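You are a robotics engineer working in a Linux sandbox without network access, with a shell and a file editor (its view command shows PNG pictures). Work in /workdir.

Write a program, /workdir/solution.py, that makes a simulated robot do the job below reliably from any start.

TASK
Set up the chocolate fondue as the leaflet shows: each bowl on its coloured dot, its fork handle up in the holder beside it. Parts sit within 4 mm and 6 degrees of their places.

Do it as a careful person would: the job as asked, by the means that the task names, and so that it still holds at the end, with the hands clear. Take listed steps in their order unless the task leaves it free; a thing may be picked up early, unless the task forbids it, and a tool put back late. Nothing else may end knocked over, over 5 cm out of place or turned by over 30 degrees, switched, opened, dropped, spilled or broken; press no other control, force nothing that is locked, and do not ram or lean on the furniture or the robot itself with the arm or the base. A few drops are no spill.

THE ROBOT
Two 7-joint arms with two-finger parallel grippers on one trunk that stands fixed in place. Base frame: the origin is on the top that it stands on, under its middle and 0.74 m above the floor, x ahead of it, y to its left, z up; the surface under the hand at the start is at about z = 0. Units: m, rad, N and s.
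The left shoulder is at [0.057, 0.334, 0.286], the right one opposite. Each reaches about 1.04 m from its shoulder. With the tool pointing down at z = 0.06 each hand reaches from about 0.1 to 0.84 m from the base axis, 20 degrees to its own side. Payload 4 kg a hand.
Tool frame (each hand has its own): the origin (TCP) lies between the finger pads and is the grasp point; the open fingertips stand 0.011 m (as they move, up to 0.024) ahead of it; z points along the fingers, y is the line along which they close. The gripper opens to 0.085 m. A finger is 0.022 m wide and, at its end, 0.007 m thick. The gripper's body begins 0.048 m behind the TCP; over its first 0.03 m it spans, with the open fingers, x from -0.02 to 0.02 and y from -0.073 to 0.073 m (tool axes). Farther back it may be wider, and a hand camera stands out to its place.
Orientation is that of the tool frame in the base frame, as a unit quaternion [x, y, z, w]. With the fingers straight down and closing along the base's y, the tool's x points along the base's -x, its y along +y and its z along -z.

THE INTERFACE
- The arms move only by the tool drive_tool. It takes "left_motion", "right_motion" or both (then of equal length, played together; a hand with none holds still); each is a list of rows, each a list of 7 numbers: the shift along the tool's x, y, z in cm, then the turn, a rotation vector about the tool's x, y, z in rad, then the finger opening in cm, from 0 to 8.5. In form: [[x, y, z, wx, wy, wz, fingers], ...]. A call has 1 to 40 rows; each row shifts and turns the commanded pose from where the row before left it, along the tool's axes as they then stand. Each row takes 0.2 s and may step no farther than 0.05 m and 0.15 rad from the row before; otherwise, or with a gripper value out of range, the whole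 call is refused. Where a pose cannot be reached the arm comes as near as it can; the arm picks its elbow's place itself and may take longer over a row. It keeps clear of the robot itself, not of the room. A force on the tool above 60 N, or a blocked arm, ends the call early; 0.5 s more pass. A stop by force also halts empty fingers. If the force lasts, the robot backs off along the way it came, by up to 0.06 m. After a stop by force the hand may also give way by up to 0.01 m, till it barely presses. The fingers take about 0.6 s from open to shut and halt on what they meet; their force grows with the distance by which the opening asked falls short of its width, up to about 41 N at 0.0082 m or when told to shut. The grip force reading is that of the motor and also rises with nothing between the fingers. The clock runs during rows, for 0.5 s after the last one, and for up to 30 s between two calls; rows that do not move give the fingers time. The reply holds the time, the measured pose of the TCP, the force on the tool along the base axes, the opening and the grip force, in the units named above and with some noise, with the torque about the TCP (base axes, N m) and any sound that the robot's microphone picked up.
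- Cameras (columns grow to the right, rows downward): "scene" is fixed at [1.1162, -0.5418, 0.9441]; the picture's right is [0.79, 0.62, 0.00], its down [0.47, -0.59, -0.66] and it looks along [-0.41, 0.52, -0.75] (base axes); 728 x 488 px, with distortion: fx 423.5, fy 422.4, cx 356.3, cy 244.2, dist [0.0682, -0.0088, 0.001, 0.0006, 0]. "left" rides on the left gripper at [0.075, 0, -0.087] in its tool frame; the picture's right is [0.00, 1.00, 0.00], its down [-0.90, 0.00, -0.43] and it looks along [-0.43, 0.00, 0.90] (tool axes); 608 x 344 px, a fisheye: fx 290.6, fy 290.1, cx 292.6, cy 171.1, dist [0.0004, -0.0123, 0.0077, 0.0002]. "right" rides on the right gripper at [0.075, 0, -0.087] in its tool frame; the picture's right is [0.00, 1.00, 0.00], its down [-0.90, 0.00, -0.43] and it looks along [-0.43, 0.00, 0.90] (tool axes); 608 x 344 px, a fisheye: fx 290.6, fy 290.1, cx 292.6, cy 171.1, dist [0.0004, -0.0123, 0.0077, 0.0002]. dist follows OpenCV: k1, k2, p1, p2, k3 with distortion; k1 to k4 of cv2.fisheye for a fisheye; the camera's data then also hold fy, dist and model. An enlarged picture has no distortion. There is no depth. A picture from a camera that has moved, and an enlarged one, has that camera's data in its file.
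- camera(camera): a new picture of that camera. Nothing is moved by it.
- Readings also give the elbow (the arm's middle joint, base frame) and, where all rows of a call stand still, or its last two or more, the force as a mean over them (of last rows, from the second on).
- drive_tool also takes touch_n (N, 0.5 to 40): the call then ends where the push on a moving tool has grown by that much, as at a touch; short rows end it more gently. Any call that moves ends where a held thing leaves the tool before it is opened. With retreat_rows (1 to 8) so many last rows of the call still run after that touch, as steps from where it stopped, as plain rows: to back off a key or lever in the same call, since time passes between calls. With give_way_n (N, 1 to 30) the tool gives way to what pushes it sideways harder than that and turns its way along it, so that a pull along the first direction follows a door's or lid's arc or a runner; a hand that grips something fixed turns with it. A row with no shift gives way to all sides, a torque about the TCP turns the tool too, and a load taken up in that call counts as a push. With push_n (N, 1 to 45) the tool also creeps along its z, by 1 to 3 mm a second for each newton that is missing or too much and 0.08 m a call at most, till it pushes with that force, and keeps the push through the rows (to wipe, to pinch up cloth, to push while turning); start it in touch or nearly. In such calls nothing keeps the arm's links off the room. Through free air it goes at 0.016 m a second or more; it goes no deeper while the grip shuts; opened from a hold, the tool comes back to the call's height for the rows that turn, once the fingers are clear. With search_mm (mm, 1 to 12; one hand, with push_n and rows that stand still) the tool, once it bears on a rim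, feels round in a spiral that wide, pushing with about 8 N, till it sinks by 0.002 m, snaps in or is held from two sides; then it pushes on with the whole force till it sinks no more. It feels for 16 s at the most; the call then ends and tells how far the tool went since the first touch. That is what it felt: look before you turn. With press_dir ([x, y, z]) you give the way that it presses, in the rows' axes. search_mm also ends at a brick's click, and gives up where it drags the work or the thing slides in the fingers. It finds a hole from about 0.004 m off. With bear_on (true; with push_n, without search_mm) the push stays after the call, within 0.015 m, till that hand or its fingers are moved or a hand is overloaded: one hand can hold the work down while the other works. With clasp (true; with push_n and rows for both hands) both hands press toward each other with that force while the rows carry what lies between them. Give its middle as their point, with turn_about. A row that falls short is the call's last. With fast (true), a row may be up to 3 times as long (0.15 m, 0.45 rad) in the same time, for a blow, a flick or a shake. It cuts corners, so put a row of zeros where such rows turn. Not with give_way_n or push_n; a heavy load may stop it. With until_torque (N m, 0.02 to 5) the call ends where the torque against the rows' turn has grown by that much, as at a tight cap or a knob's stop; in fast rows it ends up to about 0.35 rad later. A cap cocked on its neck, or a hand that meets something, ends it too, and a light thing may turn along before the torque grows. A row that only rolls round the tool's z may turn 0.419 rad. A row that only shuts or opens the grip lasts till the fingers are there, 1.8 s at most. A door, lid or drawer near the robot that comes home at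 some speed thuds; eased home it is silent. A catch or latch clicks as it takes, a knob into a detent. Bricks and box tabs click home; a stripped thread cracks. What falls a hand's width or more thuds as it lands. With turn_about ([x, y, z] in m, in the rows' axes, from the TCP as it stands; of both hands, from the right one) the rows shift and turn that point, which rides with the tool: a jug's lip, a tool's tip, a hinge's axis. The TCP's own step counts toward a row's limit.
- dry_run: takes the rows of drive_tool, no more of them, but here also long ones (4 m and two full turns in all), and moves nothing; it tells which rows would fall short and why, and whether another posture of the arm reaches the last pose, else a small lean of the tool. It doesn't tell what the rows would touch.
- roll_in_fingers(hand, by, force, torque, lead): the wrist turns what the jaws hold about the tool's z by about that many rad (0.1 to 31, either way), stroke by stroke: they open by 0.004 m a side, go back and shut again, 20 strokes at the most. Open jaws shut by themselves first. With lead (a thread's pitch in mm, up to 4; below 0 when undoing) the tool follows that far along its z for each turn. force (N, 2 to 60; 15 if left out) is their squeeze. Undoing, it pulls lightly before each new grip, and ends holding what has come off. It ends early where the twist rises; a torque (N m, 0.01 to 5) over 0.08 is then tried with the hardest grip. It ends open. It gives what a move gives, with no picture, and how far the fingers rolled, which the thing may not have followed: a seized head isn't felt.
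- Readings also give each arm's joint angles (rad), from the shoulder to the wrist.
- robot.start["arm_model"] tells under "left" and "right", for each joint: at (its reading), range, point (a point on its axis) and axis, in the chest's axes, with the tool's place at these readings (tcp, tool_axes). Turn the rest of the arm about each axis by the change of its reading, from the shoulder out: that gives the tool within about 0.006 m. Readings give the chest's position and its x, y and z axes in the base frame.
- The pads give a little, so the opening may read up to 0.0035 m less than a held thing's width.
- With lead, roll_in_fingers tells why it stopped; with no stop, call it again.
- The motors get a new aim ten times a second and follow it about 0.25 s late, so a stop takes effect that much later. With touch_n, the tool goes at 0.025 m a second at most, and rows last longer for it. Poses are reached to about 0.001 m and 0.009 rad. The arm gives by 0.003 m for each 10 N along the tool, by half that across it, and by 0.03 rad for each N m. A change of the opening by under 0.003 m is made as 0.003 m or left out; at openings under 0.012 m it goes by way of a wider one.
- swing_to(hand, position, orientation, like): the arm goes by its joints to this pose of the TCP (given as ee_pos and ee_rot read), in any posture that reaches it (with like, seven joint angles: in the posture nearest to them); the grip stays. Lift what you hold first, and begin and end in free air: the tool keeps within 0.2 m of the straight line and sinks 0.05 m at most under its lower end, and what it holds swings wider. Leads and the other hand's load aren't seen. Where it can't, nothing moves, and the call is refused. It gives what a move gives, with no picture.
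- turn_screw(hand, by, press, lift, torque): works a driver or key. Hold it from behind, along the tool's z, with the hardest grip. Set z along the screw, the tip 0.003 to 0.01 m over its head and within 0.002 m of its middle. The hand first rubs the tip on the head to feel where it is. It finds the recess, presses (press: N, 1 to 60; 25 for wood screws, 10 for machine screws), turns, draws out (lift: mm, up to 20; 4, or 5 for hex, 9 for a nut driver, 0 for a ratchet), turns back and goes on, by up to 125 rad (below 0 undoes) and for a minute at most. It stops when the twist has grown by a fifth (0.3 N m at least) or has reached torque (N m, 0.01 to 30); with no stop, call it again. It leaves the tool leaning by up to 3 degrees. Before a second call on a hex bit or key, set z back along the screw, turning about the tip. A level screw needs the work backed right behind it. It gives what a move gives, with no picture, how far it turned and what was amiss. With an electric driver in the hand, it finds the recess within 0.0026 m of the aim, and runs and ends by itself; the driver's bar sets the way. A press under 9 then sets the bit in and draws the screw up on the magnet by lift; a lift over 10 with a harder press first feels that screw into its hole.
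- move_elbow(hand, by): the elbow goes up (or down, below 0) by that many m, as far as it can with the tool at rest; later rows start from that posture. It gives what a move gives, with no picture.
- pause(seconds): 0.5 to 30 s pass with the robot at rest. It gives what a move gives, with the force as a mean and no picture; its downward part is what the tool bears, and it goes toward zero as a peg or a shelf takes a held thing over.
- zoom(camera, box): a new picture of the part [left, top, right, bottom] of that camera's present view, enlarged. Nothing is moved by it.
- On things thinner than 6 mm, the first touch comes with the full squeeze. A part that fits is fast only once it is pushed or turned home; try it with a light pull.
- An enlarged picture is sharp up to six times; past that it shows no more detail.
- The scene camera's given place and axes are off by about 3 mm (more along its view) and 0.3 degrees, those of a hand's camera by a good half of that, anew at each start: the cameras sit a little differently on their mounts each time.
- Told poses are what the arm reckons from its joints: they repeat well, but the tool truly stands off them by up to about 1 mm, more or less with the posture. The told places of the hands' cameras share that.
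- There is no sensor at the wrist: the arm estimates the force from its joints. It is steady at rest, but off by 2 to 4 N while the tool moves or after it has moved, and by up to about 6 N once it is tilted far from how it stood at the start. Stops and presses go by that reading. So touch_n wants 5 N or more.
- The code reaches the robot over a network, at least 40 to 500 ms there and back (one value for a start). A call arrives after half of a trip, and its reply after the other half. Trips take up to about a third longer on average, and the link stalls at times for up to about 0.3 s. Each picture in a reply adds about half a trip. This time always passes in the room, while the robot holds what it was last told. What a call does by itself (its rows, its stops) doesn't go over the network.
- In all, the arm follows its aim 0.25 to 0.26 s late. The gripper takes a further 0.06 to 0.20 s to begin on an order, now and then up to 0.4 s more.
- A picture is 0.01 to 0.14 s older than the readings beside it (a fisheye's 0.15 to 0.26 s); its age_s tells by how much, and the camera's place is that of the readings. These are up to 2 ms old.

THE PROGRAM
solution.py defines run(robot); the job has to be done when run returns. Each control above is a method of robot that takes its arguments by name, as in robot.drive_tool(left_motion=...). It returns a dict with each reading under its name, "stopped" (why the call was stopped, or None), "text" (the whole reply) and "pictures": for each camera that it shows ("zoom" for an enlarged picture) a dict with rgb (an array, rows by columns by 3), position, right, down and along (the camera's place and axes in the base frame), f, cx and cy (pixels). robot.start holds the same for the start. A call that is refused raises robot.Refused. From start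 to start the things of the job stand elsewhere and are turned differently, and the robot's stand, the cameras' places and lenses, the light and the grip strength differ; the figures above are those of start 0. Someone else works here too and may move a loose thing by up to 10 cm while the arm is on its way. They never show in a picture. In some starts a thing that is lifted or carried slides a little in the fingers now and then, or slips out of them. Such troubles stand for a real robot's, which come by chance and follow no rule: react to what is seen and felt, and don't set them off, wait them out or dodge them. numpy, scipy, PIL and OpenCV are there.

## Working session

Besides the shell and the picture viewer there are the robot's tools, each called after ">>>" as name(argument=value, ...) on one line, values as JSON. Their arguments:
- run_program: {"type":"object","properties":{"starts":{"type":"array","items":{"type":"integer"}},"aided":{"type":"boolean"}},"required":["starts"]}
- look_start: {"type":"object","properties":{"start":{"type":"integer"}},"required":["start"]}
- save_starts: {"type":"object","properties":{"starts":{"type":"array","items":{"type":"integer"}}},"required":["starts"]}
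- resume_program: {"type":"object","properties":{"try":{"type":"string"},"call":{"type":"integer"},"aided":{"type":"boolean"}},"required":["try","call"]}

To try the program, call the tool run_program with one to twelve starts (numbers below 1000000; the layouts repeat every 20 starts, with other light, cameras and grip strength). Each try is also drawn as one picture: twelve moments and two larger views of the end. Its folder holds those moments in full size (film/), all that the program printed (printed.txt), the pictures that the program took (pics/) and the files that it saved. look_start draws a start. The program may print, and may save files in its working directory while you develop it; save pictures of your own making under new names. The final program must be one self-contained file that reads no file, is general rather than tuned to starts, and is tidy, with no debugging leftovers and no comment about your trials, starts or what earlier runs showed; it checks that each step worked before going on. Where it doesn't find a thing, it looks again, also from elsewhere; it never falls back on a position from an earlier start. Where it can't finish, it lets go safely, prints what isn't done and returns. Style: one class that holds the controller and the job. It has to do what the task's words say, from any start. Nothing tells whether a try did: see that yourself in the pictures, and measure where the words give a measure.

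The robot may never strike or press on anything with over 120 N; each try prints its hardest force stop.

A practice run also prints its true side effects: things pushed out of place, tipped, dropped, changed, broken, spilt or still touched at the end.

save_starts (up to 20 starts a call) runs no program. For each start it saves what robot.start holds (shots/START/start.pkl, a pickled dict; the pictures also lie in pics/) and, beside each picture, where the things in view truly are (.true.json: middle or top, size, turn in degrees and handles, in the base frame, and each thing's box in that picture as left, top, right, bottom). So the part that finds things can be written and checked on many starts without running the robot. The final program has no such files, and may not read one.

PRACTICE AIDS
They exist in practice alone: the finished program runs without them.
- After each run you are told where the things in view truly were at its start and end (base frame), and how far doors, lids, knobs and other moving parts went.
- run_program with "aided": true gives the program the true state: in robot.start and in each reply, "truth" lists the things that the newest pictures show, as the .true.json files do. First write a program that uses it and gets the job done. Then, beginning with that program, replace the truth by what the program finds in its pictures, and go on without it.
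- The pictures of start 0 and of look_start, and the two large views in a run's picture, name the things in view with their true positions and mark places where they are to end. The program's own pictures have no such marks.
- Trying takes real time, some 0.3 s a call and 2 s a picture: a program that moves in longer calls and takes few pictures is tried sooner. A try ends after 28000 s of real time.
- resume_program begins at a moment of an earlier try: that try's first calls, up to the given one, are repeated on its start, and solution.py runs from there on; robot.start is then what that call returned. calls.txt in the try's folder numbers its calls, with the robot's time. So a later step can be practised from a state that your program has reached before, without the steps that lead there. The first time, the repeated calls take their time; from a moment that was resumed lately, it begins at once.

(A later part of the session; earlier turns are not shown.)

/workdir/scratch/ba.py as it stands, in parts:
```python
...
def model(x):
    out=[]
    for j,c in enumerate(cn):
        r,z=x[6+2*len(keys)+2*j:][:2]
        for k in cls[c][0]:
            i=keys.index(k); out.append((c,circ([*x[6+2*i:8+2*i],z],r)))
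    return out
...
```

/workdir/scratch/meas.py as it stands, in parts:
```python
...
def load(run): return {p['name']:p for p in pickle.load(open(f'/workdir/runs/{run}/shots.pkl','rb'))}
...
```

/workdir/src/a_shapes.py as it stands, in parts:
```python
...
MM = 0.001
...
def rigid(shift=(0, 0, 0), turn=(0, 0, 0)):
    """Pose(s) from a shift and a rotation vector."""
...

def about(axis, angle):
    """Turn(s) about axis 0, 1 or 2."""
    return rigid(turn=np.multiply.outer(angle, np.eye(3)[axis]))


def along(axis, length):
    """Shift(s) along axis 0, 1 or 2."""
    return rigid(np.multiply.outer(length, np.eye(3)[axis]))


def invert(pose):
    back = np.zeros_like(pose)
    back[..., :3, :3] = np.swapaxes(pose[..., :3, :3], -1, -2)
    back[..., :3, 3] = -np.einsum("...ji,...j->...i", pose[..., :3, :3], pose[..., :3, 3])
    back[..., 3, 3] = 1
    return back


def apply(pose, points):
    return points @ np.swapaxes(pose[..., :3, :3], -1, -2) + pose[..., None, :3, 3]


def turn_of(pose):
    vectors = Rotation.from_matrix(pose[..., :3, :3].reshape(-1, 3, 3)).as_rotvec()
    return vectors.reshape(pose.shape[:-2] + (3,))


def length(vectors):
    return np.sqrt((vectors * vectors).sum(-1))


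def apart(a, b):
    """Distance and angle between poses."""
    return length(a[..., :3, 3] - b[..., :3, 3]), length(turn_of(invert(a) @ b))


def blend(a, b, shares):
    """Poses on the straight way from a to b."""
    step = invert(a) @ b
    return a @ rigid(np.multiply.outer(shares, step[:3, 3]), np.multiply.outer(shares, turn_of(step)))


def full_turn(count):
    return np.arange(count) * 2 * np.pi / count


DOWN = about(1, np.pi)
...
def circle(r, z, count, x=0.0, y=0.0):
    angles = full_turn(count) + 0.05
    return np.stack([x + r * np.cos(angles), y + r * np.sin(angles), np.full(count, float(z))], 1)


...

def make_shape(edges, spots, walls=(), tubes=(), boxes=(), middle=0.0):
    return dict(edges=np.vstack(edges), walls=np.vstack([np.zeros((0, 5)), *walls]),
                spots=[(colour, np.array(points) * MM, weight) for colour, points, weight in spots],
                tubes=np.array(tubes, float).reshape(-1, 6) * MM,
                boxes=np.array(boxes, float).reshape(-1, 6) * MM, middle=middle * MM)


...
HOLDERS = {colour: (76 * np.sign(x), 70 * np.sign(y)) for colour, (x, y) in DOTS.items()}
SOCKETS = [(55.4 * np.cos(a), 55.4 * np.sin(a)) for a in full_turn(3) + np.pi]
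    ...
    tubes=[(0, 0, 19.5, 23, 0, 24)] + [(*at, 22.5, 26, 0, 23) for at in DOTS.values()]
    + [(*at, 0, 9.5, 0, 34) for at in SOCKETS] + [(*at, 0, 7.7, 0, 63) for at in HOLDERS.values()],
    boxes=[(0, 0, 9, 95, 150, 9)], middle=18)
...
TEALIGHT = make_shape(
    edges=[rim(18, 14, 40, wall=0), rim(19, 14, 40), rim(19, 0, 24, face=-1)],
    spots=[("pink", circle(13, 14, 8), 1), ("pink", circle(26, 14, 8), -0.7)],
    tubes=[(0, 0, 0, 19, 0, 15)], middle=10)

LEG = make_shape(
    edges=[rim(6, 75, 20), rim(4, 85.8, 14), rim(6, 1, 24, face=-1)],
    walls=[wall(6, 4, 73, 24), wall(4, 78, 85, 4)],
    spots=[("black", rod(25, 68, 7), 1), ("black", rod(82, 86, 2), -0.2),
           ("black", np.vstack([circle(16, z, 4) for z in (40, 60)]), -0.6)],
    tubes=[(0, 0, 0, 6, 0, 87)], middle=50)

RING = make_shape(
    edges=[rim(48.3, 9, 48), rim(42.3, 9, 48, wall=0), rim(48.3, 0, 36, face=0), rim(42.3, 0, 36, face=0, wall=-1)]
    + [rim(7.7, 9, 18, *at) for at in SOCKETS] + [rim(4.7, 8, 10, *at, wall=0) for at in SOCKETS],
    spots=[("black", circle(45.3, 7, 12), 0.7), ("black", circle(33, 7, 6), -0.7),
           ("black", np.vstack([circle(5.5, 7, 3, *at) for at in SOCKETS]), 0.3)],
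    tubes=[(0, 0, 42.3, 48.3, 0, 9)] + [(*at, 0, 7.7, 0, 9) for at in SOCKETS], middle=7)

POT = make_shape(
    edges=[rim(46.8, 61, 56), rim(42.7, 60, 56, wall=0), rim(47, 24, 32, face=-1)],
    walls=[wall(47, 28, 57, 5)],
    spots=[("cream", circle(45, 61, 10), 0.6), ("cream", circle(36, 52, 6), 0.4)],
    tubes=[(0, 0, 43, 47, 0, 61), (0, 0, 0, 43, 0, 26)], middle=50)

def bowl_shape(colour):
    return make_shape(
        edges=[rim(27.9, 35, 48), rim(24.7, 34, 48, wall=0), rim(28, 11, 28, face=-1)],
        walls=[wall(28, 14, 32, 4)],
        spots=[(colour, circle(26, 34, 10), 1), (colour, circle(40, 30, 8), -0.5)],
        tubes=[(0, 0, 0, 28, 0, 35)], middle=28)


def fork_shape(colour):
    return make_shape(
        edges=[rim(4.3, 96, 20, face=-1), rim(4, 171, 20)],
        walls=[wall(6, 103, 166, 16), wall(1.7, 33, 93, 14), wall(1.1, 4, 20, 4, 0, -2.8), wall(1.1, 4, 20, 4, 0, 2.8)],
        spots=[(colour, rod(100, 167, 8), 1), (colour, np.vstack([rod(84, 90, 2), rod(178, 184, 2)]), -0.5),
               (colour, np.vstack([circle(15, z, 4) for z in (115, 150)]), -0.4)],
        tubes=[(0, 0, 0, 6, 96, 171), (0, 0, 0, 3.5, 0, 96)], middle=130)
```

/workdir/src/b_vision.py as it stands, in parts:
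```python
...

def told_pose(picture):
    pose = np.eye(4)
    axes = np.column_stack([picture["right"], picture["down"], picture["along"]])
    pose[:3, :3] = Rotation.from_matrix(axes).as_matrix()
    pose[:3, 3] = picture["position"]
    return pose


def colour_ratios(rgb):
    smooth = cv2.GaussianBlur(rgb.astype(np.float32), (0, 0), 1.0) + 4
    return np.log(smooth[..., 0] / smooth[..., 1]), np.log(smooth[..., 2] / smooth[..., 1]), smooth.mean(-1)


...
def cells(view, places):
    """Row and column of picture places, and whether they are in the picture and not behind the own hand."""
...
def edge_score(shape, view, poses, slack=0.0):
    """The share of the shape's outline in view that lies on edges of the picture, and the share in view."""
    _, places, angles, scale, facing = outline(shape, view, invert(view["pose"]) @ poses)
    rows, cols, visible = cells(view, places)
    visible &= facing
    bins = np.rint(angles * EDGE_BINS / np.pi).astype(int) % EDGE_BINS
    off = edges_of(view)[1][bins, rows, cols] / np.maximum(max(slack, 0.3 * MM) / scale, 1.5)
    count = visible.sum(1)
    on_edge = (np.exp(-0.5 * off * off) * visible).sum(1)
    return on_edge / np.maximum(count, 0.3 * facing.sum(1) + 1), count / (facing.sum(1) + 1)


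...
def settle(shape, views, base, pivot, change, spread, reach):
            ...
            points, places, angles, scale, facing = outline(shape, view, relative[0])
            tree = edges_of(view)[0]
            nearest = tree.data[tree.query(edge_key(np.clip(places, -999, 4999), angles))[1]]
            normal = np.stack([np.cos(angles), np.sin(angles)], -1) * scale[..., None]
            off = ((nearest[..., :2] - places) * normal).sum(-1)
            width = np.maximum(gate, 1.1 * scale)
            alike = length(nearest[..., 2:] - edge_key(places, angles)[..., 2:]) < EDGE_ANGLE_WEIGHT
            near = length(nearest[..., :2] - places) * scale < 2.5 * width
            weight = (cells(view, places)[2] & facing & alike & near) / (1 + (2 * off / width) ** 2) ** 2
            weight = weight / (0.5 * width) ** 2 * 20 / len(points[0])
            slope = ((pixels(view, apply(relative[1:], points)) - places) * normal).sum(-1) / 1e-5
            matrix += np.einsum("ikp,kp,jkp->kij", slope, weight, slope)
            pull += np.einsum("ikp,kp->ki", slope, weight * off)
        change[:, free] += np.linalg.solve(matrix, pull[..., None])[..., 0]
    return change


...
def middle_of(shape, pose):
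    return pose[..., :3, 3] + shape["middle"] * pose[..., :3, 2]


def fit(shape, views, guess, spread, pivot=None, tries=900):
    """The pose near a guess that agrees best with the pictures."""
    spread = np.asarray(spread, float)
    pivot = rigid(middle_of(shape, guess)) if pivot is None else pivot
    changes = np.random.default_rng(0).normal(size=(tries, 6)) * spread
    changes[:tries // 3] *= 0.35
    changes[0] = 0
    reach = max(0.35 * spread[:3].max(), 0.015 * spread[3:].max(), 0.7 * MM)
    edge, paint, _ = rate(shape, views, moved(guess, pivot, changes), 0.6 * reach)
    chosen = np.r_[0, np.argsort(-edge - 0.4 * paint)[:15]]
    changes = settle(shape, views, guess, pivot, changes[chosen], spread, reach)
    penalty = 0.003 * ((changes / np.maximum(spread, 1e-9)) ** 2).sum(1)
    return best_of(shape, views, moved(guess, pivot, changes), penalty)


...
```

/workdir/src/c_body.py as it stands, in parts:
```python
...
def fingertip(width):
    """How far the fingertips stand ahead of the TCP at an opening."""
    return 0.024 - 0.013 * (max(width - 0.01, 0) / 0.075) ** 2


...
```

View /workdir/scratch/a.png

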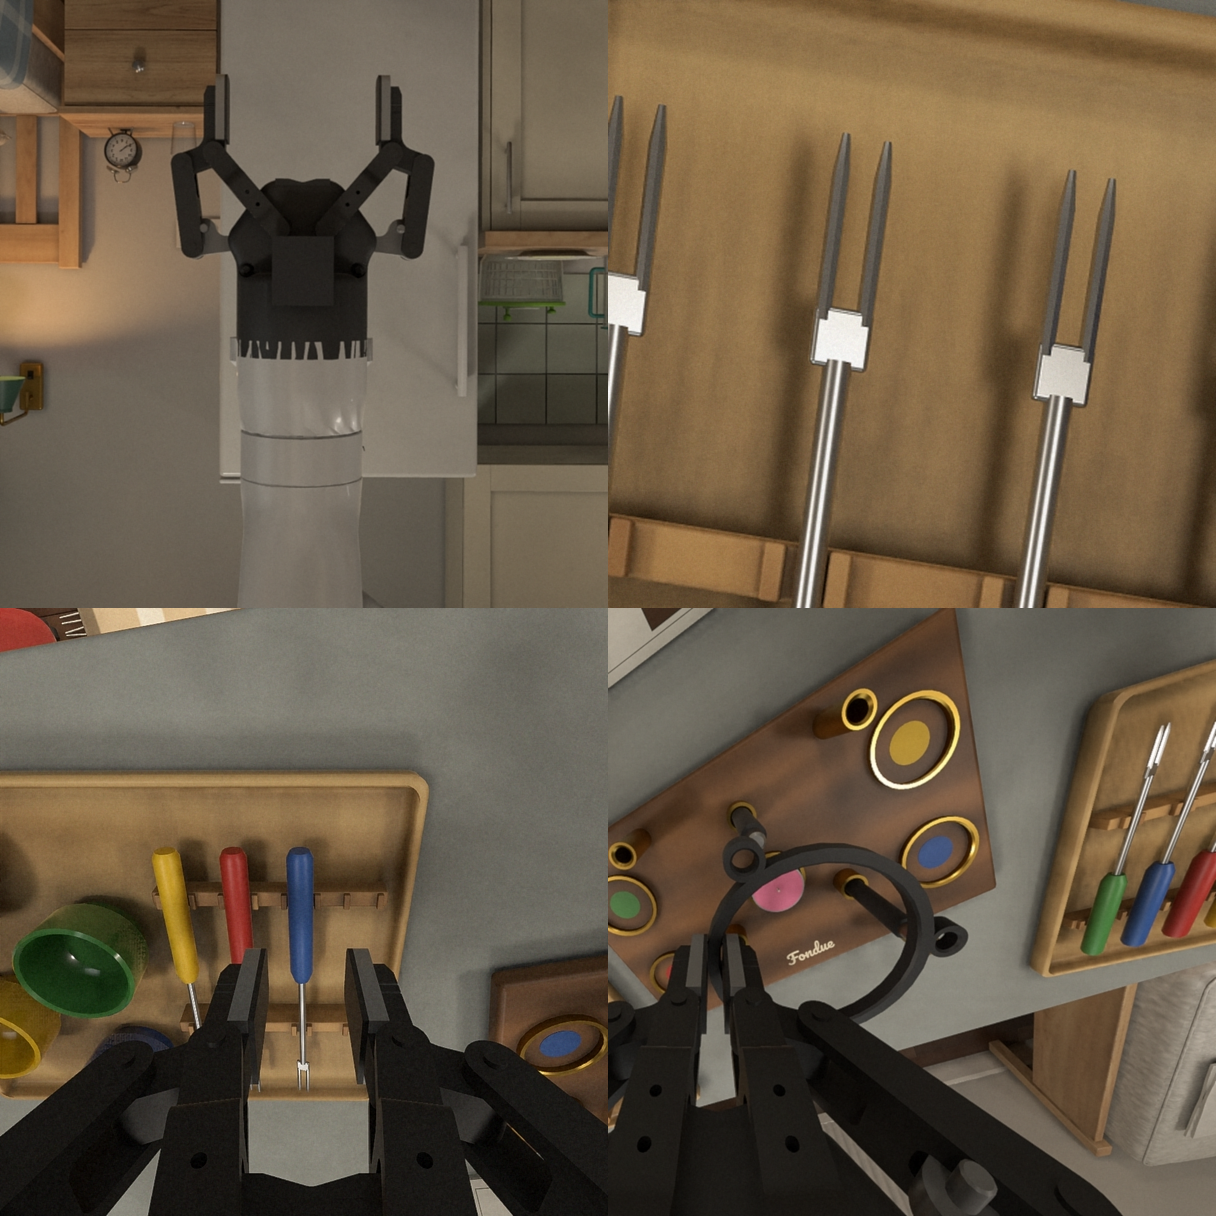

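```bash
cd /workdir; python3 - <<'E'
s=open('src/a_shapes.py').read()
s=s.replace('''def make_shape(edges, spots, walls=(), tubes=(), boxes=(), middle=0.0):
    return dict(edges=np.vstack(edges), walls=np.vstack([np.zeros((0, 5)), *walls]),
                spots=[(colour, np.array(points) * MM, weight) for colour, points, weight in spots],
                tubes=np.array(tubes, float).reshape(-1, 6) * MM,
                boxes=np.array(boxes, float).reshape(-1, 6) * MM, middle=middle * MM)
''','''def make_solid(tubes=(), boxes=()):
    tubes, boxes = (np.array(rows, float).reshape(-1, 6) * MM for rows in (tubes, boxes))
    x, y, _, r, low, high = tubes.T
    corners = np.vstack([boxes[:, :3] - boxes[:, 3:], boxes[:, :3] + boxes[:, 3:],
                         np.stack([x - r, y - r, low], 1), np.stack([x + r, y + r, high], 1)])
    return dict(tubes=tubes, boxes=boxes, low=corners.min(0), high=corners.max(0))


def make_shape(edges, spots, walls=(), tubes=(), boxes=(), middle=0.0, round_=False):
    return dict(make_solid(tubes, boxes), edges=np.vstack(edges), walls=np.vstack([np.zeros((0, 5)), *walls]),
                spots=[(colour, np.array(points) * MM, weight) for colour, points, weight in spots],
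                middle=middle * MM, round=round_)
''')
s=s.replace("tubes=[(0, 0, 0, 19, 0, 15)], middle=10)","tubes=[(0, 0, 0, 19, 0, 15)], middle=10, round_=True)")
s=s.replace("tubes=[(0, 0, 0, 6, 0, 87)], middle=50)","tubes=[(0, 0, 0, 6, 0, 75), (0, 0, 0, 4, 75, 87)], middle=50, round_=True)")
s=s.replace("(0, 0, 0, 43, 0, 26)], middle=50)","(0, 0, 0, 41, 0, 30)], middle=50, round_=True)").replace("(0, 0, 43, 47, 0, 61)","(0, 0, 43, 47, 28, 61)")
s=s.replace("tubes=[(0, 0, 0, 28, 0, 35)], middle=28)","tubes=[(0, 0, 0, 28, 0, 35)], middle=28, round_=True)")
s=s.replace("[(*at, 0, 9.5, 0, 34) for at in SOCKETS] + [(*at, 0, 7.7, 0, 63) for at in HOLDERS.values()]","[(*at, 6.4, 9.5, 0, 34) for at in SOCKETS] + [(*at, 5.2, 7.7, 0, 63) for at in HOLDERS.values()]")
s=s.replace("[(*at, 0, 7.7, 0, 9) for at in SOCKETS], middle=7)","[(*at, 4.6, 7.7, 0, 9) for at in SOCKETS], middle=7)")
s=s.replace("(0, 0, 0, 3.5, 0, 96)], middle=130)","(0, 0, 0, 1.8, 30, 96), (0, 0, 0, 3.7, 0, 31)], middle=130)")
s=s.replace('''def full_turn(count):''','''def wrap(angle):
    return (angle + np.pi) % (2 * np.pi) - np.pi


def pointing(origin, direction):
    """A pose at an origin with its z along a direction."""
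    return rigid(origin, lean_of(direction, 1.0))


def lean_of(direction, sign=-1.0):
    """The shortest turn from the vertical (down or up, by the sign) to a direction."""
    side = np.cross([0, 0, sign], direction)
    return side / (length(side) + 1e-12) * np.arctan2(length(side), sign * direction[2])


def full_turn(count):''')
open('src/a_shapes.py','w').write(s)

s=open('src/b_vision.py').read()
s=s.replace('''    visible &= facing
    bins''','''    visible &= facing & view.get("in_sight", True)
    bins''')
s=s.replace('''            weight = (cells(view, places)[2] & facing & alike & near) / (1 + (2 * off / width) ** 2) ** 2
''','''            visible = cells(view, places)[2] & facing & view.get("in_sight", True)
            weight = (visible & alike & near) / (1 + (2 * off / width) ** 2) ** 2
''')
s=s.replace('''def fit(shape, views, guess, spread, pivot=None, tries=900):
    """The pose near a guess that agrees best with the pictures."""
    spread = np.asarray(spread, float)
    pivot = rigid(middle_of(shape, guess)) if pivot is None else pivot
''','''def leeway(shape, pose, level, height, tilt, heading):
    """The spread of a resting thing's pose in its own axes."""
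    upward = pose[2, :3] ** 2
    turns = (tilt + (heading - tilt) * upward) * [1, 1, not shape["round"]]
    return np.r_[level + (height - level) * upward, turns]


def fit(shape, views, guess, spread, pivot=None, tries=900):
    """The pose near a guess that agrees best with the pictures."""
    spread = np.asarray(spread, float)
    pivot = guess @ along(2, shape["middle"]) if pivot is None else pivot
''')
open('src/b_vision.py','w').write(s)

s=open('src/c_body.py').read()
s+='''

def hand_boxes(width):
    """The gripper as boxes in the tool's axes, in millimetres."""
    half, tip = width / 2 / MM, fingertip(width) / MM
    joint = -74 - 0.5 * half
    fingers = [(half + 3.6, tip - 19.5, 11, 3.6, 19.5), (half + 10.5, tip - 23, 8, 3.7, 16),
               (half + 18.5, tip - 46, 15, 15.5, 9), (50 + 0.25 * half, (joint + tip - 44) / 2, 16, 16, (tip - 44 - joint) / 2)]
    return np.array([(0, side * y, z, *sizes) for y, z, *sizes in fingers for side in (-1, 1)]
                    + [(0, 0, -66, 20, 40, 18), (0, 0, -108, 36, 40, 30), (-42, 0, -98, 12, 19, 19),
                       (66, 0, -96, 32, 22, 16), (20, 0, -150, 59, 42, 13)], float)


def box_balls(boxes):
    """Balls (centre and radius) that fill boxes."""
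    balls = []
    for centre, half in zip(boxes[:, :3], boxes[:, 3:]):
        r = half.min()
        ticks = [np.linspace(r - h, h - r, int(np.ceil(1.3 * (h - r) / r)) + 1) for h in half]
        for places, radius in ((ticks, r), ([(0.15 * r - h, h - 0.15 * r) for h in half], 0.15 * r)):
            points = centre + np.stack(np.meshgrid(*places), -1).reshape(-1, 3)
            balls.append(np.c_[points, np.full(len(points), radius)])
    return np.vstack(balls)


def tube_balls(tubes):
    """Balls that line the outside of tubes."""
    balls = []
    for x, y, _, outer, low, high in tubes:
        r = min(outer, (high - low) / 2, 8 * MM)
        for z in np.linspace(low + r, high - r, int(np.ceil((high - low - 2 * r) / max(1.5 * r, 6 * MM))) + 1):
            points = circle(outer - r, z, int(4 * (outer - r) / r) + 1, x, y)
            balls.append(np.c_[points, np.full(len(points), r)])
    return np.vstack(balls)


def gaps(solids, points, most=0.07):
    """The distance of points from the nearest of the solids, each a shape and its pose; below 0 inside."""
    flat = points.reshape(-1, 3)
    least = np.full(len(flat), most)
    for solid, pose in solids:
        local = apply(invert(pose), flat)
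        near = np.flatnonzero(((local > solid["low"] - most) & (local < solid["high"] + most)).all(1))
        local = local[near]
        beyond = [abs(local - box[:3]) - box[3:] for box in solid["boxes"]]
        for x, y, inner, outer, low, high in solid["tubes"]:
            r = np.hypot(local[:, 0] - x, local[:, 1] - y)
            beyond.append(np.stack([np.maximum(r - outer, inner - r) if inner else r - outer,
                                    np.maximum(local[:, 2] - high, low - local[:, 2])], 1))
        for out in beyond:
            least[near] = np.minimum(least[near], length(np.maximum(out, 0)) + np.minimum(out.max(1), 0))
    return least.reshape(points.shape[:-1])


def make_arm(model, chest):
    """An arm's joints in the base frame, each as a twist, from the robot's own model."""
    points, axes = apply(chest, np.array(model["point"])), np.array(model["axis"]) @ chest[:3, :3].T
    axes /= length(axes)[:, None]
    twists = np.zeros((7, 4, 4))
    twists[:, :3, :3] = np.cross(np.eye(3), axes[:, None])
    twists[:, :3, 3] = np.cross(points, axes)
    return dict(at=np.array(model["at"]), limits=np.array(model["range"]), points=points, axes=axes, twists=twists,
                tool=chest @ axes_pose(model["tcp"], model["tool_axes"]))


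def forward(arm, angles):
    """The tool's pose and the joints' points and axes, for rows of joint angles."""
    turns = (angles - arm["at"])[..., None, None]
    steps = np.eye(4) + np.sin(turns) * arm["twists"] + (1 - np.cos(turns)) * (arm["twists"] @ arm["twists"])
    for joint in range(1, 7):
        steps[:, joint] = steps[:, joint - 1] @ steps[:, joint]
    points = np.einsum("njab,jb->nja", steps[..., :3, :3], arm["points"]) + steps[..., :3, 3]
    return steps[:, 6] @ arm["tool"], points, np.einsum("njab,jb->nja", steps[..., :3, :3], arm["axes"])


def approach(arm, angles, poses, rounds, raise_elbow):
    """Joint angles that bring the tool to poses by the least change, and whether it gets there."""
    for _ in range(rounds):
        tool, points, axes = forward(arm, angles)
        slopes = np.concatenate([np.cross(axes, tool[:, None, :3, 3] - points), 0.3 * axes], -1)
        miss = np.c_[poses[:, :3, 3] - tool[:, :3, 3], 0.3 * turn_of(poses @ invert(tool))]
        wish = -0.5 * raise_elbow * angles * np.eye(7)[2]
        rest = miss - np.einsum("nj,njk->nk", wish, slopes)
        step = wish + (slopes @ np.linalg.solve(slopes.transpose(0, 2, 1) @ slopes + 1e-4 * np.eye(6), rest[..., None]))[..., 0]
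        angles = angles + step / np.maximum(abs(step).max(1, keepdims=True) / 0.4, 1)
    return angles, length(miss) < 3 * MM


def postures(arm, poses):
    """Joint angles with the elbow up for tool poses, and whether they reach them."""
    wrist = poses[:, :3, 3] - 0.31 * poses[:, :3, 2] - arm["points"][1]
    angles = np.tile([0, 0.7, 0, 1.3, 0, 1.1, 0.0], (len(poses), 1))
    angles[:, 0] = -np.arctan2(wrist[:, 1], wrist[:, 0])
    angles[:, 6] = turn_of(invert(forward(arm, angles)[0]) @ poses)[:, 2]
    angles, reached = approach(arm, angles, poses, 16, True)
    return wrap(angles), reached


def slack(arm, angles):
    """How far joint angles are from the nearest limit; a straight elbow counts as one."""
    room = np.minimum(angles - arm["limits"][:, 0], arm["limits"][:, 1] - angles).min(1)
    return np.minimum(room, angles[:, 3] - 0.25)


def links(arm, angles):
    """Points along the arm from the middle of the upper arm to the gripper."""
    tool, points, _ = forward(arm, angles)
    corners = np.stack([points[:, 2], points[:, 3], points[:, 5], tool[:, :3, 3] - 0.18 * tool[:, :3, 2]], 1)
    shares = np.linspace(0, 1, 7)[:, None, None, None]
    return corners, np.concatenate(corners[:, :-1] * (1 - shares) + corners[:, 1:] * shares, 1)


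def stretch(a, b, pace, long_way=False):
    """Tool poses, one a row, from a to b with a gentle start and end; the tool may spin the long way round."""
    leans = [lean_of(pose[:3, 2]) for pose in (a, b)]
    first, last = (turn_of(rigid(turn=-lean) @ pose @ DOWN)[2] for lean, pose in zip(leans, (a, b)))
    spin = wrap(last - first)
    spin -= 2 * np.pi * np.sign(spin) * long_way
    shift = b[:3, 3] - a[:3, 3]
    size = max(length(shift) / pace, (abs(spin) + length(leans[1] - leans[0])) / min(0.14, 5 * pace))
    count = int(np.ceil(size + 1.4)) if size > 0.4 else 1
    steps = np.minimum(np.minimum(np.arange(count), np.arange(count)[::-1]) * 0.5 + 0.3, 1)
    steps = steps if steps.sum() >= size else np.insert(steps, count // 2, 1.0)
    shares = (np.cumsum(steps) / steps.sum())[:, None]
    leaned = rigid(a[:3, 3] + shares * shift, leans[0] + shares * (leans[1] - leans[0]))
    return leaned @ about(2, first + shares[:, 0] * spin) @ DOWN
'''
open('src/c_body.py','w').write(s)

s=open('src/b_vision.py').read()
a=s.index('def told_pose'); b=s.index('def colour_ratios')
s=s[:a]+'''def told_pose(picture):
    return axes_pose(picture["position"], [picture["right"], picture["down"], picture["along"]])


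'''+s[b:]
open('src/b_vision.py','w').write(s)
s=open('src/a_shapes.py').read()
s=s.replace('''def about(axis, angle):''','''def axes_pose(origin, axes):
    """The pose with this origin and these x, y and z axes."""
    return rigid(origin, Rotation.from_matrix(np.transpose(axes)).as_rotvec())


def about(axis, angle):''')
open('src/a_shapes.py','w').write(s)
E
cat > scratch/t3.py <<'E'
exec(open('/workdir/scratch/vt.py').read())
s=pickle.load(open('shots/0/start.pkl','rb'))
chest=axes_pose(s['chest position'],s['chest axes'])
arm=make_arm(s['arm_model']['left'],chest)
T,P,A=forward(arm,np.array([s['left_joint angles']])); print(np.round(T[0],4))
q=np.array([[0,0.7,0,1.3,0,1.1,0.]]); print(np.round(forward(arm,q)[0][0],3))
poses=rigid([.7,.3,.05])@about(2,full_turn(8))@DOWN
t=time.time(); q,ok=postures(arm,np.tile(poses,(60,1,1))); print(time.time()-t); print(np.round(q[:8],2),ok[:8])
poses=rigid([.5,-.07,.18])@about(2,full_turn(12))@DOWN@about(1,1.45)
q,ok=postures(arm,poses); print(np.c_[np.round(q,2),ok,np.round(slack(arm,q),2),np.round(poses[:,:3,2],1)])
print(len(box_balls(hand_boxes(.02)*MM)),[len(tube_balls(x['tubes'])) for x in (POT,RING,LEG,TEALIGHT,fork_shape('red'))])
for d in (.002,.01,.03,.05,.1,.3):
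    p=stretch(rigid([.5,0,.1])@DOWN,rigid([.5+d,0,.1])@DOWN,.03); print(np.round(np.diff(np.r_[.5,p[:,0,3]])*1000,1))
E
python3 scratch/t3.py; grep -n "swing\|^left t" runs/006_start0/printed.txt | head -14 | cut -c1-220
```

```text
[[-1.000e+00  2.400e-03  2.000e-04  3.997e-01]
 [ 2.400e-03  1.000e+00  0.000e+00  6.596e-01]
 [-2.000e-04  0.000e+00 -1.000e+00  2.918e-01]
 [ 0.000e+00  0.000e+00  0.000e+00  1.000e+00]]
[[ 0.999  0.     0.042  0.63 ]
 [ 0.    -1.     0.     0.329]
 [ 0.042 -0.    -0.999  0.168]
 [ 0.     0.     0.     1.   ]]
0.03612637519836426
[[ 0.05  1.03  0.    1.01 -0.    1.1   3.1 ]
 [ 0.05  1.03  0.    1.01 -0.    1.1   2.31]
 [ 0.05  1.03  0.    1.01 -0.    1.1   1.53]
 [ 0.05  1.03  0.    1.01 -0.    1.1   0.74]
 [ 0.05  1.03  0.    1.01 -0.    1.1  -0.05]
 [ 0.05  1.03  0.    1.01 -0.    1.1  -0.83]
 [ 0.05  1.03  0.    1.01 -0.    1.1  -1.62]
 [ 0.05  1.03  0.    1.01 -0.    1.1  -2.4 ]] [ True  True  True  True  True  True  True  True]
[[ 0.4   1.72 -0.14 -0.21 -0.79  2.67  2.06  0.   -0.62 -1.    0.   -0.1 ]
 [ 0.32  1.73 -0.05 -0.15 -1.34  2.28  1.69  0.   -0.4  -0.9  -0.5  -0.1 ]
 [ 0.21  1.19 -0.01  1.19 -1.26  1.68  2.41  1.    0.36 -0.5  -0.9  -0.1 ]
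 [ 0.16  1.   -0.07  1.83 -1.7   1.34  2.84  1.    0.22 -0.   -1.   -0.1 ]
 [ 0.33  0.96 -0.13  2.27  0.62 -1.45  0.14  1.    0.26  0.5  -0.9  -0.1 ]
 [ 1.01  0.95  0.07  2.32 -0.43 -1.55 -0.11  1.    0.21  0.9  -0.5  -0.1 ]
 [ 1.34  0.97  0.13  1.93  1.82  1.28 -2.94  1.    0.11  1.   -0.   -0.1 ]
 [ 1.27  1.14  0.02  1.32  1.31  1.6  -2.47  1.    0.44  0.9   0.5  -0.1 ]
 [ 1.16  1.55  0.01  0.27  1.24  2.15 -1.95  1.   -0.1   0.5   0.9  -0.1 ]
 [ 1.1   1.73  0.23 -0.19  0.83  2.6  -1.94  0.   -0.56  0.    1.   -0.1 ]
 [ 0.94  1.67  0.13 -0.22  0.38  2.8  -2.45  0.   -0.76 -0.5   0.9  -0.1 ]
 [ 0.57  1.66  0.01 -0.22 -0.35  2.82  2.64  0.   -0.78 -0.9   0.5  -0.1 ]]
254 [111, 48, 10, 7, 26]
[2.]
[7.7 2.3]
[ 6.4 17.1  6.4]
[ 6.8 18.2 18.2  6.8]
[ 7.1 19.  23.8 23.8 19.   7.1]
[ 8.8 23.5 29.4 29.4 29.4 29.4 29.4 29.4 29.4 29.4 23.5  8.8]
1:left t 3.2 err [ 0.2 -0.1  0.2] [-0.002  0.     0.   ] F [-0.4, -1.3, -0.2] w 0.0853 [0.096, 0.503, 0.218, 1.487, -0.115, 1.166, -3.0]
3:swing 11.0 [0.5499, -0.2502, 0.2002] [-0.332, 0.684, -0.073, 1.566, -0.764, 1.26, -0.915] [-0.562, 0.641, -0.257, 1.604, -1.042, 1.258, -0.983]
4:swing 10.0 [0.6079, 0.2155, 0.2381] [0.148, 0.742, -0.124, 0.997, 0.077, 1.515, -0.115] [0, 0.9, 0, 0.8, 0, 1.6, 0.0]
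5:left t 27.6 err [-0.3 -0.6 -0.7] [-0.0075  0.0021 -0.0063] F [-0.3, -1.5, 0.8] w 0.0263 [0.143, 1.136, -0.099, 0.625, 0.079, 1.489, -0.054]
6:left t 30.1 err [ 0.4 -1.3  2.2] [ 0.0028 -0.0006  0.0031] F [-1.3, -3.0, 3.7] w 0.0259 [0.148, 1.194, -0.089, 0.682, 0.084, 1.372, -0.07]
8:left t 32.1 err [-0.5  1.3 -0.8] [ 0.0028 -0.0006  0.0031] F [-0.4, -0.1, -1.4] w 0.0115 [0.147, 1.148, -0.089, 0.661, 0.082, 1.436, -0.066]
9:left t 34.1 err [-0.3  0.4 -1. ] [ 0.0006 -0.0024  0.0012] F [-1.4, -0.5, 1.3] w 0.0115 [0.07, 0.696, -0.106, 0.925, 0.066, 1.627, -0.016]
15:left t 38.7 err [-0.7 -0.1  0.3] [-0.0027  0.     -0.    ] F [1.5, 1.4, 5.5] w 0.0115 [-0.742, 1.169, -1.29, 1.92, -0.75, 0.569, 2.142]
20:left t 40.3 err [-0.7  0.1 -0.3] [ 0.0003  0.003  -0.0008] F [0.6, 1.3, 4.5] w 0.0115 [-0.51, 1.229, -1.349, 1.885, -0.874, 0.337, 2.231]
21:left t 41.6 err [ 0.1  0.3 -0.9] [-0.0017 -0.0048 -0.0033] F [-0.1, 0.8, 4.3] w 0.0115 [-0.496, 1.456, -1.3, 1.892, -0.778, 0.271, 2.367]
27:left t 44.7 err [-0.1  0.3 52.9] [-0.0027 -0.0038 -0.0042] F [1.3, 0.6, 5.6] w 0.0115 [-0.496, 1.471, -1.295, 1.89, -0.764, 0.271, 2.368]
33:left t 47.7 err [0.  0.4 0.3] [ 0.0023  0.0011 -0.0009] F [0.2, 0.5, 4.1] w 0.0302 [-0.632, 1.398, -1.239, 1.927, -0.719, 0.401, 2.311]
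34:left t 49.1 err [ 0.6 -0.4  0. ] [0.0043 0.0009 0.0011] F [0.5, 1.5, 4.0] w 0.0302 [-0.66, 1.11, -1.333, 1.892, -0.813, 0.51, 2.101]
39:swing 8.0 [0.6112, 0.2458, 0.2378] [0.066, 0.738, -0.178, 1.012, 0.108, 1.503, -0.077] [0, 0.9, 0, 0.8, 0, 1.6, 0.0]
```

```bash
cd /workdir; cat > scratch/t3.py <<'E'
exec(open('/workdir/scratch/vt.py').read())
import re,ast
s=pickle.load(open('shots/0/start.pkl','rb'))
chest=axes_pose(s['chest position'],s['chest axes'])
for run in ('006_start0','003_start0','004_start0'):
  last={h:np.array(s[h+'_joint angles']) for h in HANDS}
  for l in open(f'runs/{run}/printed.txt'):
    m=re.findall(r'\[[^\]]*\]',l)
    if l.startswith('swing'):
        q=np.array(ast.literal_eval(m[1])); last['left' if ast.literal_eval(m[0])[1]>0 else 'right']=q; continue
    h=l.split(' ')[0]
    if h not in HANDS: continue
    arm=make_arm(s['arm_model'][h],chest); q1=np.array(ast.literal_eval(m[-1])); q=last[h][None]
    a,b=forward(arm,q)[0][0],forward(arm,q1[None])[0][0]
    if apart(a,b)[0]>.1 or apart(a,b)[1]>.5:
        for p in blend(a,b,np.linspace(0,1,21)[1:]): q,ok=approach(arm,q,p[None],2,False)
        print(h,np.round(last[h][2],2),np.round(q1,2),np.round(q[0]-q1,2))
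    last[h]=q1
E
python3 scratch/t3.py | head -50
```

```text
left 0.28 [ 0.1   0.5   0.22  1.49 -0.12  1.17 -3.  ] [-0.04 -0.   -0.07 -0.    0.04 -0.   -0.03]
right -1.27 [-0.5   0.66 -1.08  1.28  0.57  1.52  2.64] [-0.    0.   -0.01 -0.    0.    0.   -0.  ]
left -0.12 [ 0.14  1.14 -0.1   0.62  0.08  1.49 -0.05] [-0.    0.   -0.01 -0.    0.01  0.   -0.  ]
left -0.09 [ 0.07  0.7  -0.11  0.92  0.07  1.63 -0.02] [-0.    0.   -0.01 -0.    0.    0.   -0.  ]
left -0.11 [-0.74  1.17 -1.29  1.92 -0.75  0.57  2.14] [ 0.05 -0.13  0.17  0.   -0.24  0.15  0.2 ]
left -1.24 [-0.66  1.11 -1.33  1.89 -0.81  0.51  2.1 ] [-0.    0.   -0.   -0.    0.01 -0.   -0.01]
left -0.18 [ 0.09  1.14 -0.14  0.61  0.13  1.5  -0.03] [-0.    0.   -0.01 -0.    0.01  0.   -0.  ]
left -0.17 [-0.02  0.71 -0.19  0.91  0.12  1.64  0.01] [-0.01  0.   -0.01 -0.    0.01  0.   -0.01]
left -0.19 [-1.03  1.38 -1.52  1.93 -0.24  0.16  1.67] [ 0.   -0.05  0.05  0.   -0.38  0.03  0.36]
left -1.38 [-0.97  1.42 -1.53  2.07 -0.09 -0.05  1.55] [ 0.    0.   -0.    0.   -0.03 -0.    0.03]
right -1.11 [ 0.18  0.78 -0.95  1.27  0.62  1.38  2.05] [-0.    0.   -0.01 -0.    0.01  0.   -0.01]
right -0.76 [ 0.11  0.74 -0.64  1.2   0.16  1.18  1.1 ] [-0.01  0.   -0.02 -0.    0.01  0.   -0.01]
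right -0.64 [ 0.03  1.35 -2.    1.19  1.48  2.05  3.06] [-0.02 -0.45  0.87 -0.   -0.72 -0.55  0.28]
right -2.0 [ 0.23  1.3  -1.39  0.65  1.02  1.87  2.22] [ 0.02  0.13 -0.48  0.    0.44  0.17 -0.07]
right -1.39 [-0.16  1.2  -1.38  0.62  1.2   1.76  2.68] [ 0. -0.  0.  0. -0. -0.  0.]
right -1.42 [-0.55  1.24 -1.44  1.02  1.13  1.82  2.66] [ 0. -0.  0.  0. -0. -0.  0.]
right -1.45 [-1.08  1.11 -1.48  2.25  2.    1.    1.7 ] [-0.    0.07 -0.06 -0.   -0.01  0.08  0.04]
right -1.48 [-0.62  1.06 -1.45  2.15  1.94  1.21  1.44] [ 0. -0.  0.  0. -0. -0. -0.]
left 0.28 [ 0.18  1.13  0.57  0.5  -0.48  1.88 -3.06] [-0.08 -0.02 -0.39 -0.01  0.32 -0.03 -0.1 ]
left 0.57 [ 0.35  0.83  0.39  1.11 -0.1   1.27 -1.68] [ 0.    0.    0.01  0.   -0.01  0.    0.  ]
left 0.39 [-0.89  0.73 -0.91  2.19 -0.88 -0.45 -1.86] [-0.02  0.02 -0.04 -0.   -0.03 -0.03  0.05]
left 0.28 [ 0.1   0.5   0.22  1.49 -0.12  1.17 -3.  ] [-0.04 -0.   -0.07 -0.    0.04 -0.   -0.03]
left 0.22 [-0.14  0.51 -0.14  1.47  0.08  1.17 -1.59] [-0.    0.   -0.01 -0.    0.    0.   -0.  ]
right -1.02 [-0.56  1.01 -0.89  1.37  0.81  1.14  2.71] [-0.01  0.01 -0.01 -0.    0.01  0.01 -0.01]
right -0.94 [ 0.2   0.98 -0.87  1.2   0.73  1.26  2.1 ] [-0.    0.   -0.01 -0.    0.01  0.   -0.  ]Traceback (most recent call last):
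  File "/workdir/scratch/t3.py", line 14, in <module>
    a,b=forward(arm,q)[0][0],forward(arm,q1[None])[0][0]
                             ~~~~~~~^^^^^^^^^^^^^^
  File "<string>", line 593, in forward
ValueError: operands could not be broadcast together with shapes (1,2) (7,) 
```

```bash
cd /workdir; grep -v TRUE runs/004_start0/printed.txt | sed -n 14,46p | cut -c1-150
```

```text
right t 46.0 err [-0.8  0.2  2.2] [ 0.    -0.002  0.002] F [-0.2, 0.4, -0.4] w 0.0374 [0.201, 0.984, -0.869, 1.204, 0.733, 1.262, 2.096]
right t 47.8 err [-1.3  0.7 -1. ] [-0.002 -0.002  0.002] F [-0.6, 0.3, 1.3] w 0.0374 [0.209, 1.058, -0.822, 1.262, 0.78, 1.143, 2.058]
right t 48.7 err [ 0.3  0.6 -0.3] [0.006 0.004 0.002] F [0.1, 1.7, 1.3] w 0.0374 [0.202, 1.059, -0.827, 1.255, 0.773, 1.147, 2.068]
STOP stopped in row 10 (right hand): the force on the tool changed by as much as was asked; the commanded pose now lies on the row's line, as far alon
right t 52.0 err [ 0.4 -0.5  7.8] [-0.006  0.006  0.002] F [0.9, 1.5, 1.5] w 0.0374 [0.215, 1.08, -0.81, 1.253, 0.785, 1.134, 2.061]
time_s: 52.0
left_ee_pos: [0.5502, 0.3505, 0.2202]
left_ee_rot: [0.707, 0.707, -0.001, 0.0]
left_contact_force: [-0.8, -1.8, 0.3]
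left_torque: [0.28, -0.11, 0.13]
left_grip_width: 0.0853
left_grasp_force: 0.0
left_joint angles: [-0.136, 0.51, -0.143, 1.473, 0.075, 1.166, -1.59]
left_elbow: [0.2621, 0.363, 0.6529]
right_ee_pos: [0.5504, -0.0063, 0.0478]
right_ee_rot: [-0.001, 1.0, -0.003, -0.003]
right_contact_force: [0.9, 1.5, 1.5]
right_torque: [-0.37, 0.28, -0.01]
right_grip_width: 0.0374
right_grasp_force: 19.7
right_joint angles: [0.215, 1.08, -0.81, 1.253, 0.785, 1.134, 2.061]
right_elbow: [0.422, -0.2591, 0.4882]
right joints allow a turn about the tool's z of: [6.109, -1.222]
chest position: [0.0, 0.0002, 0.2859]
chest axes: [[1.0, 0.0, 0.0], [0.0, 1.0, 0.0], [0.0, 0.0, 1.0]]
stopped in row 10 (right hand): the force on the tool changed by as much as was asked; the commanded pose now lies on the row's line, as far along as 
grip 4.8 0.0482 0.1 [0.9, 1.6, 1.0]
right t 55.4 err [-0.2 -0.7 -0.5] [ 0.002 -0.006 -0.008] F [0.7, 1.4, 0.4] w 0.0482 [0.213, 0.895, -0.883, 1.093, 0.66, 1.414, 2.152]
right t 59.2 err [ 0.7 -0.2  1. ] [ 0.002 -0.006  0.002] F [-1.2, 0.6, 0.6] w 0.0302 [-0.12, 1.19, -0.824, 0.489, 0.749, 1.597, 2.911]
right t 61.3 err [-0.1  1.3 -1.3] [-0.004  0.004  0.002] F [0.9, 1.0, -0.7] w 0.0302 [-0.126, 1.208, -0.815, 0.529, 0.75, 1.557, 2.894]
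right t 62.9 err [-0.2  0.1 -0.2] [0.008 0.004 0.002] F [-1.4, 1.0, 1.0] w 0.0302 [-0.161, 1.258, -0.846, 0.611, 0.791, 1.461, 2.859]
right t 63.7 err [ 0.2 -0.9  0.2] [-0.004 -0.004 -0.008] F [-0.1, 0.4, 0.2] w 0.0302 [-0.162, 1.251, -0.84, 0.628, 0.796, 1.449, 2.84]
grip 0 0.0119 40.3 [-0.1, 0.5, 0.4]
```

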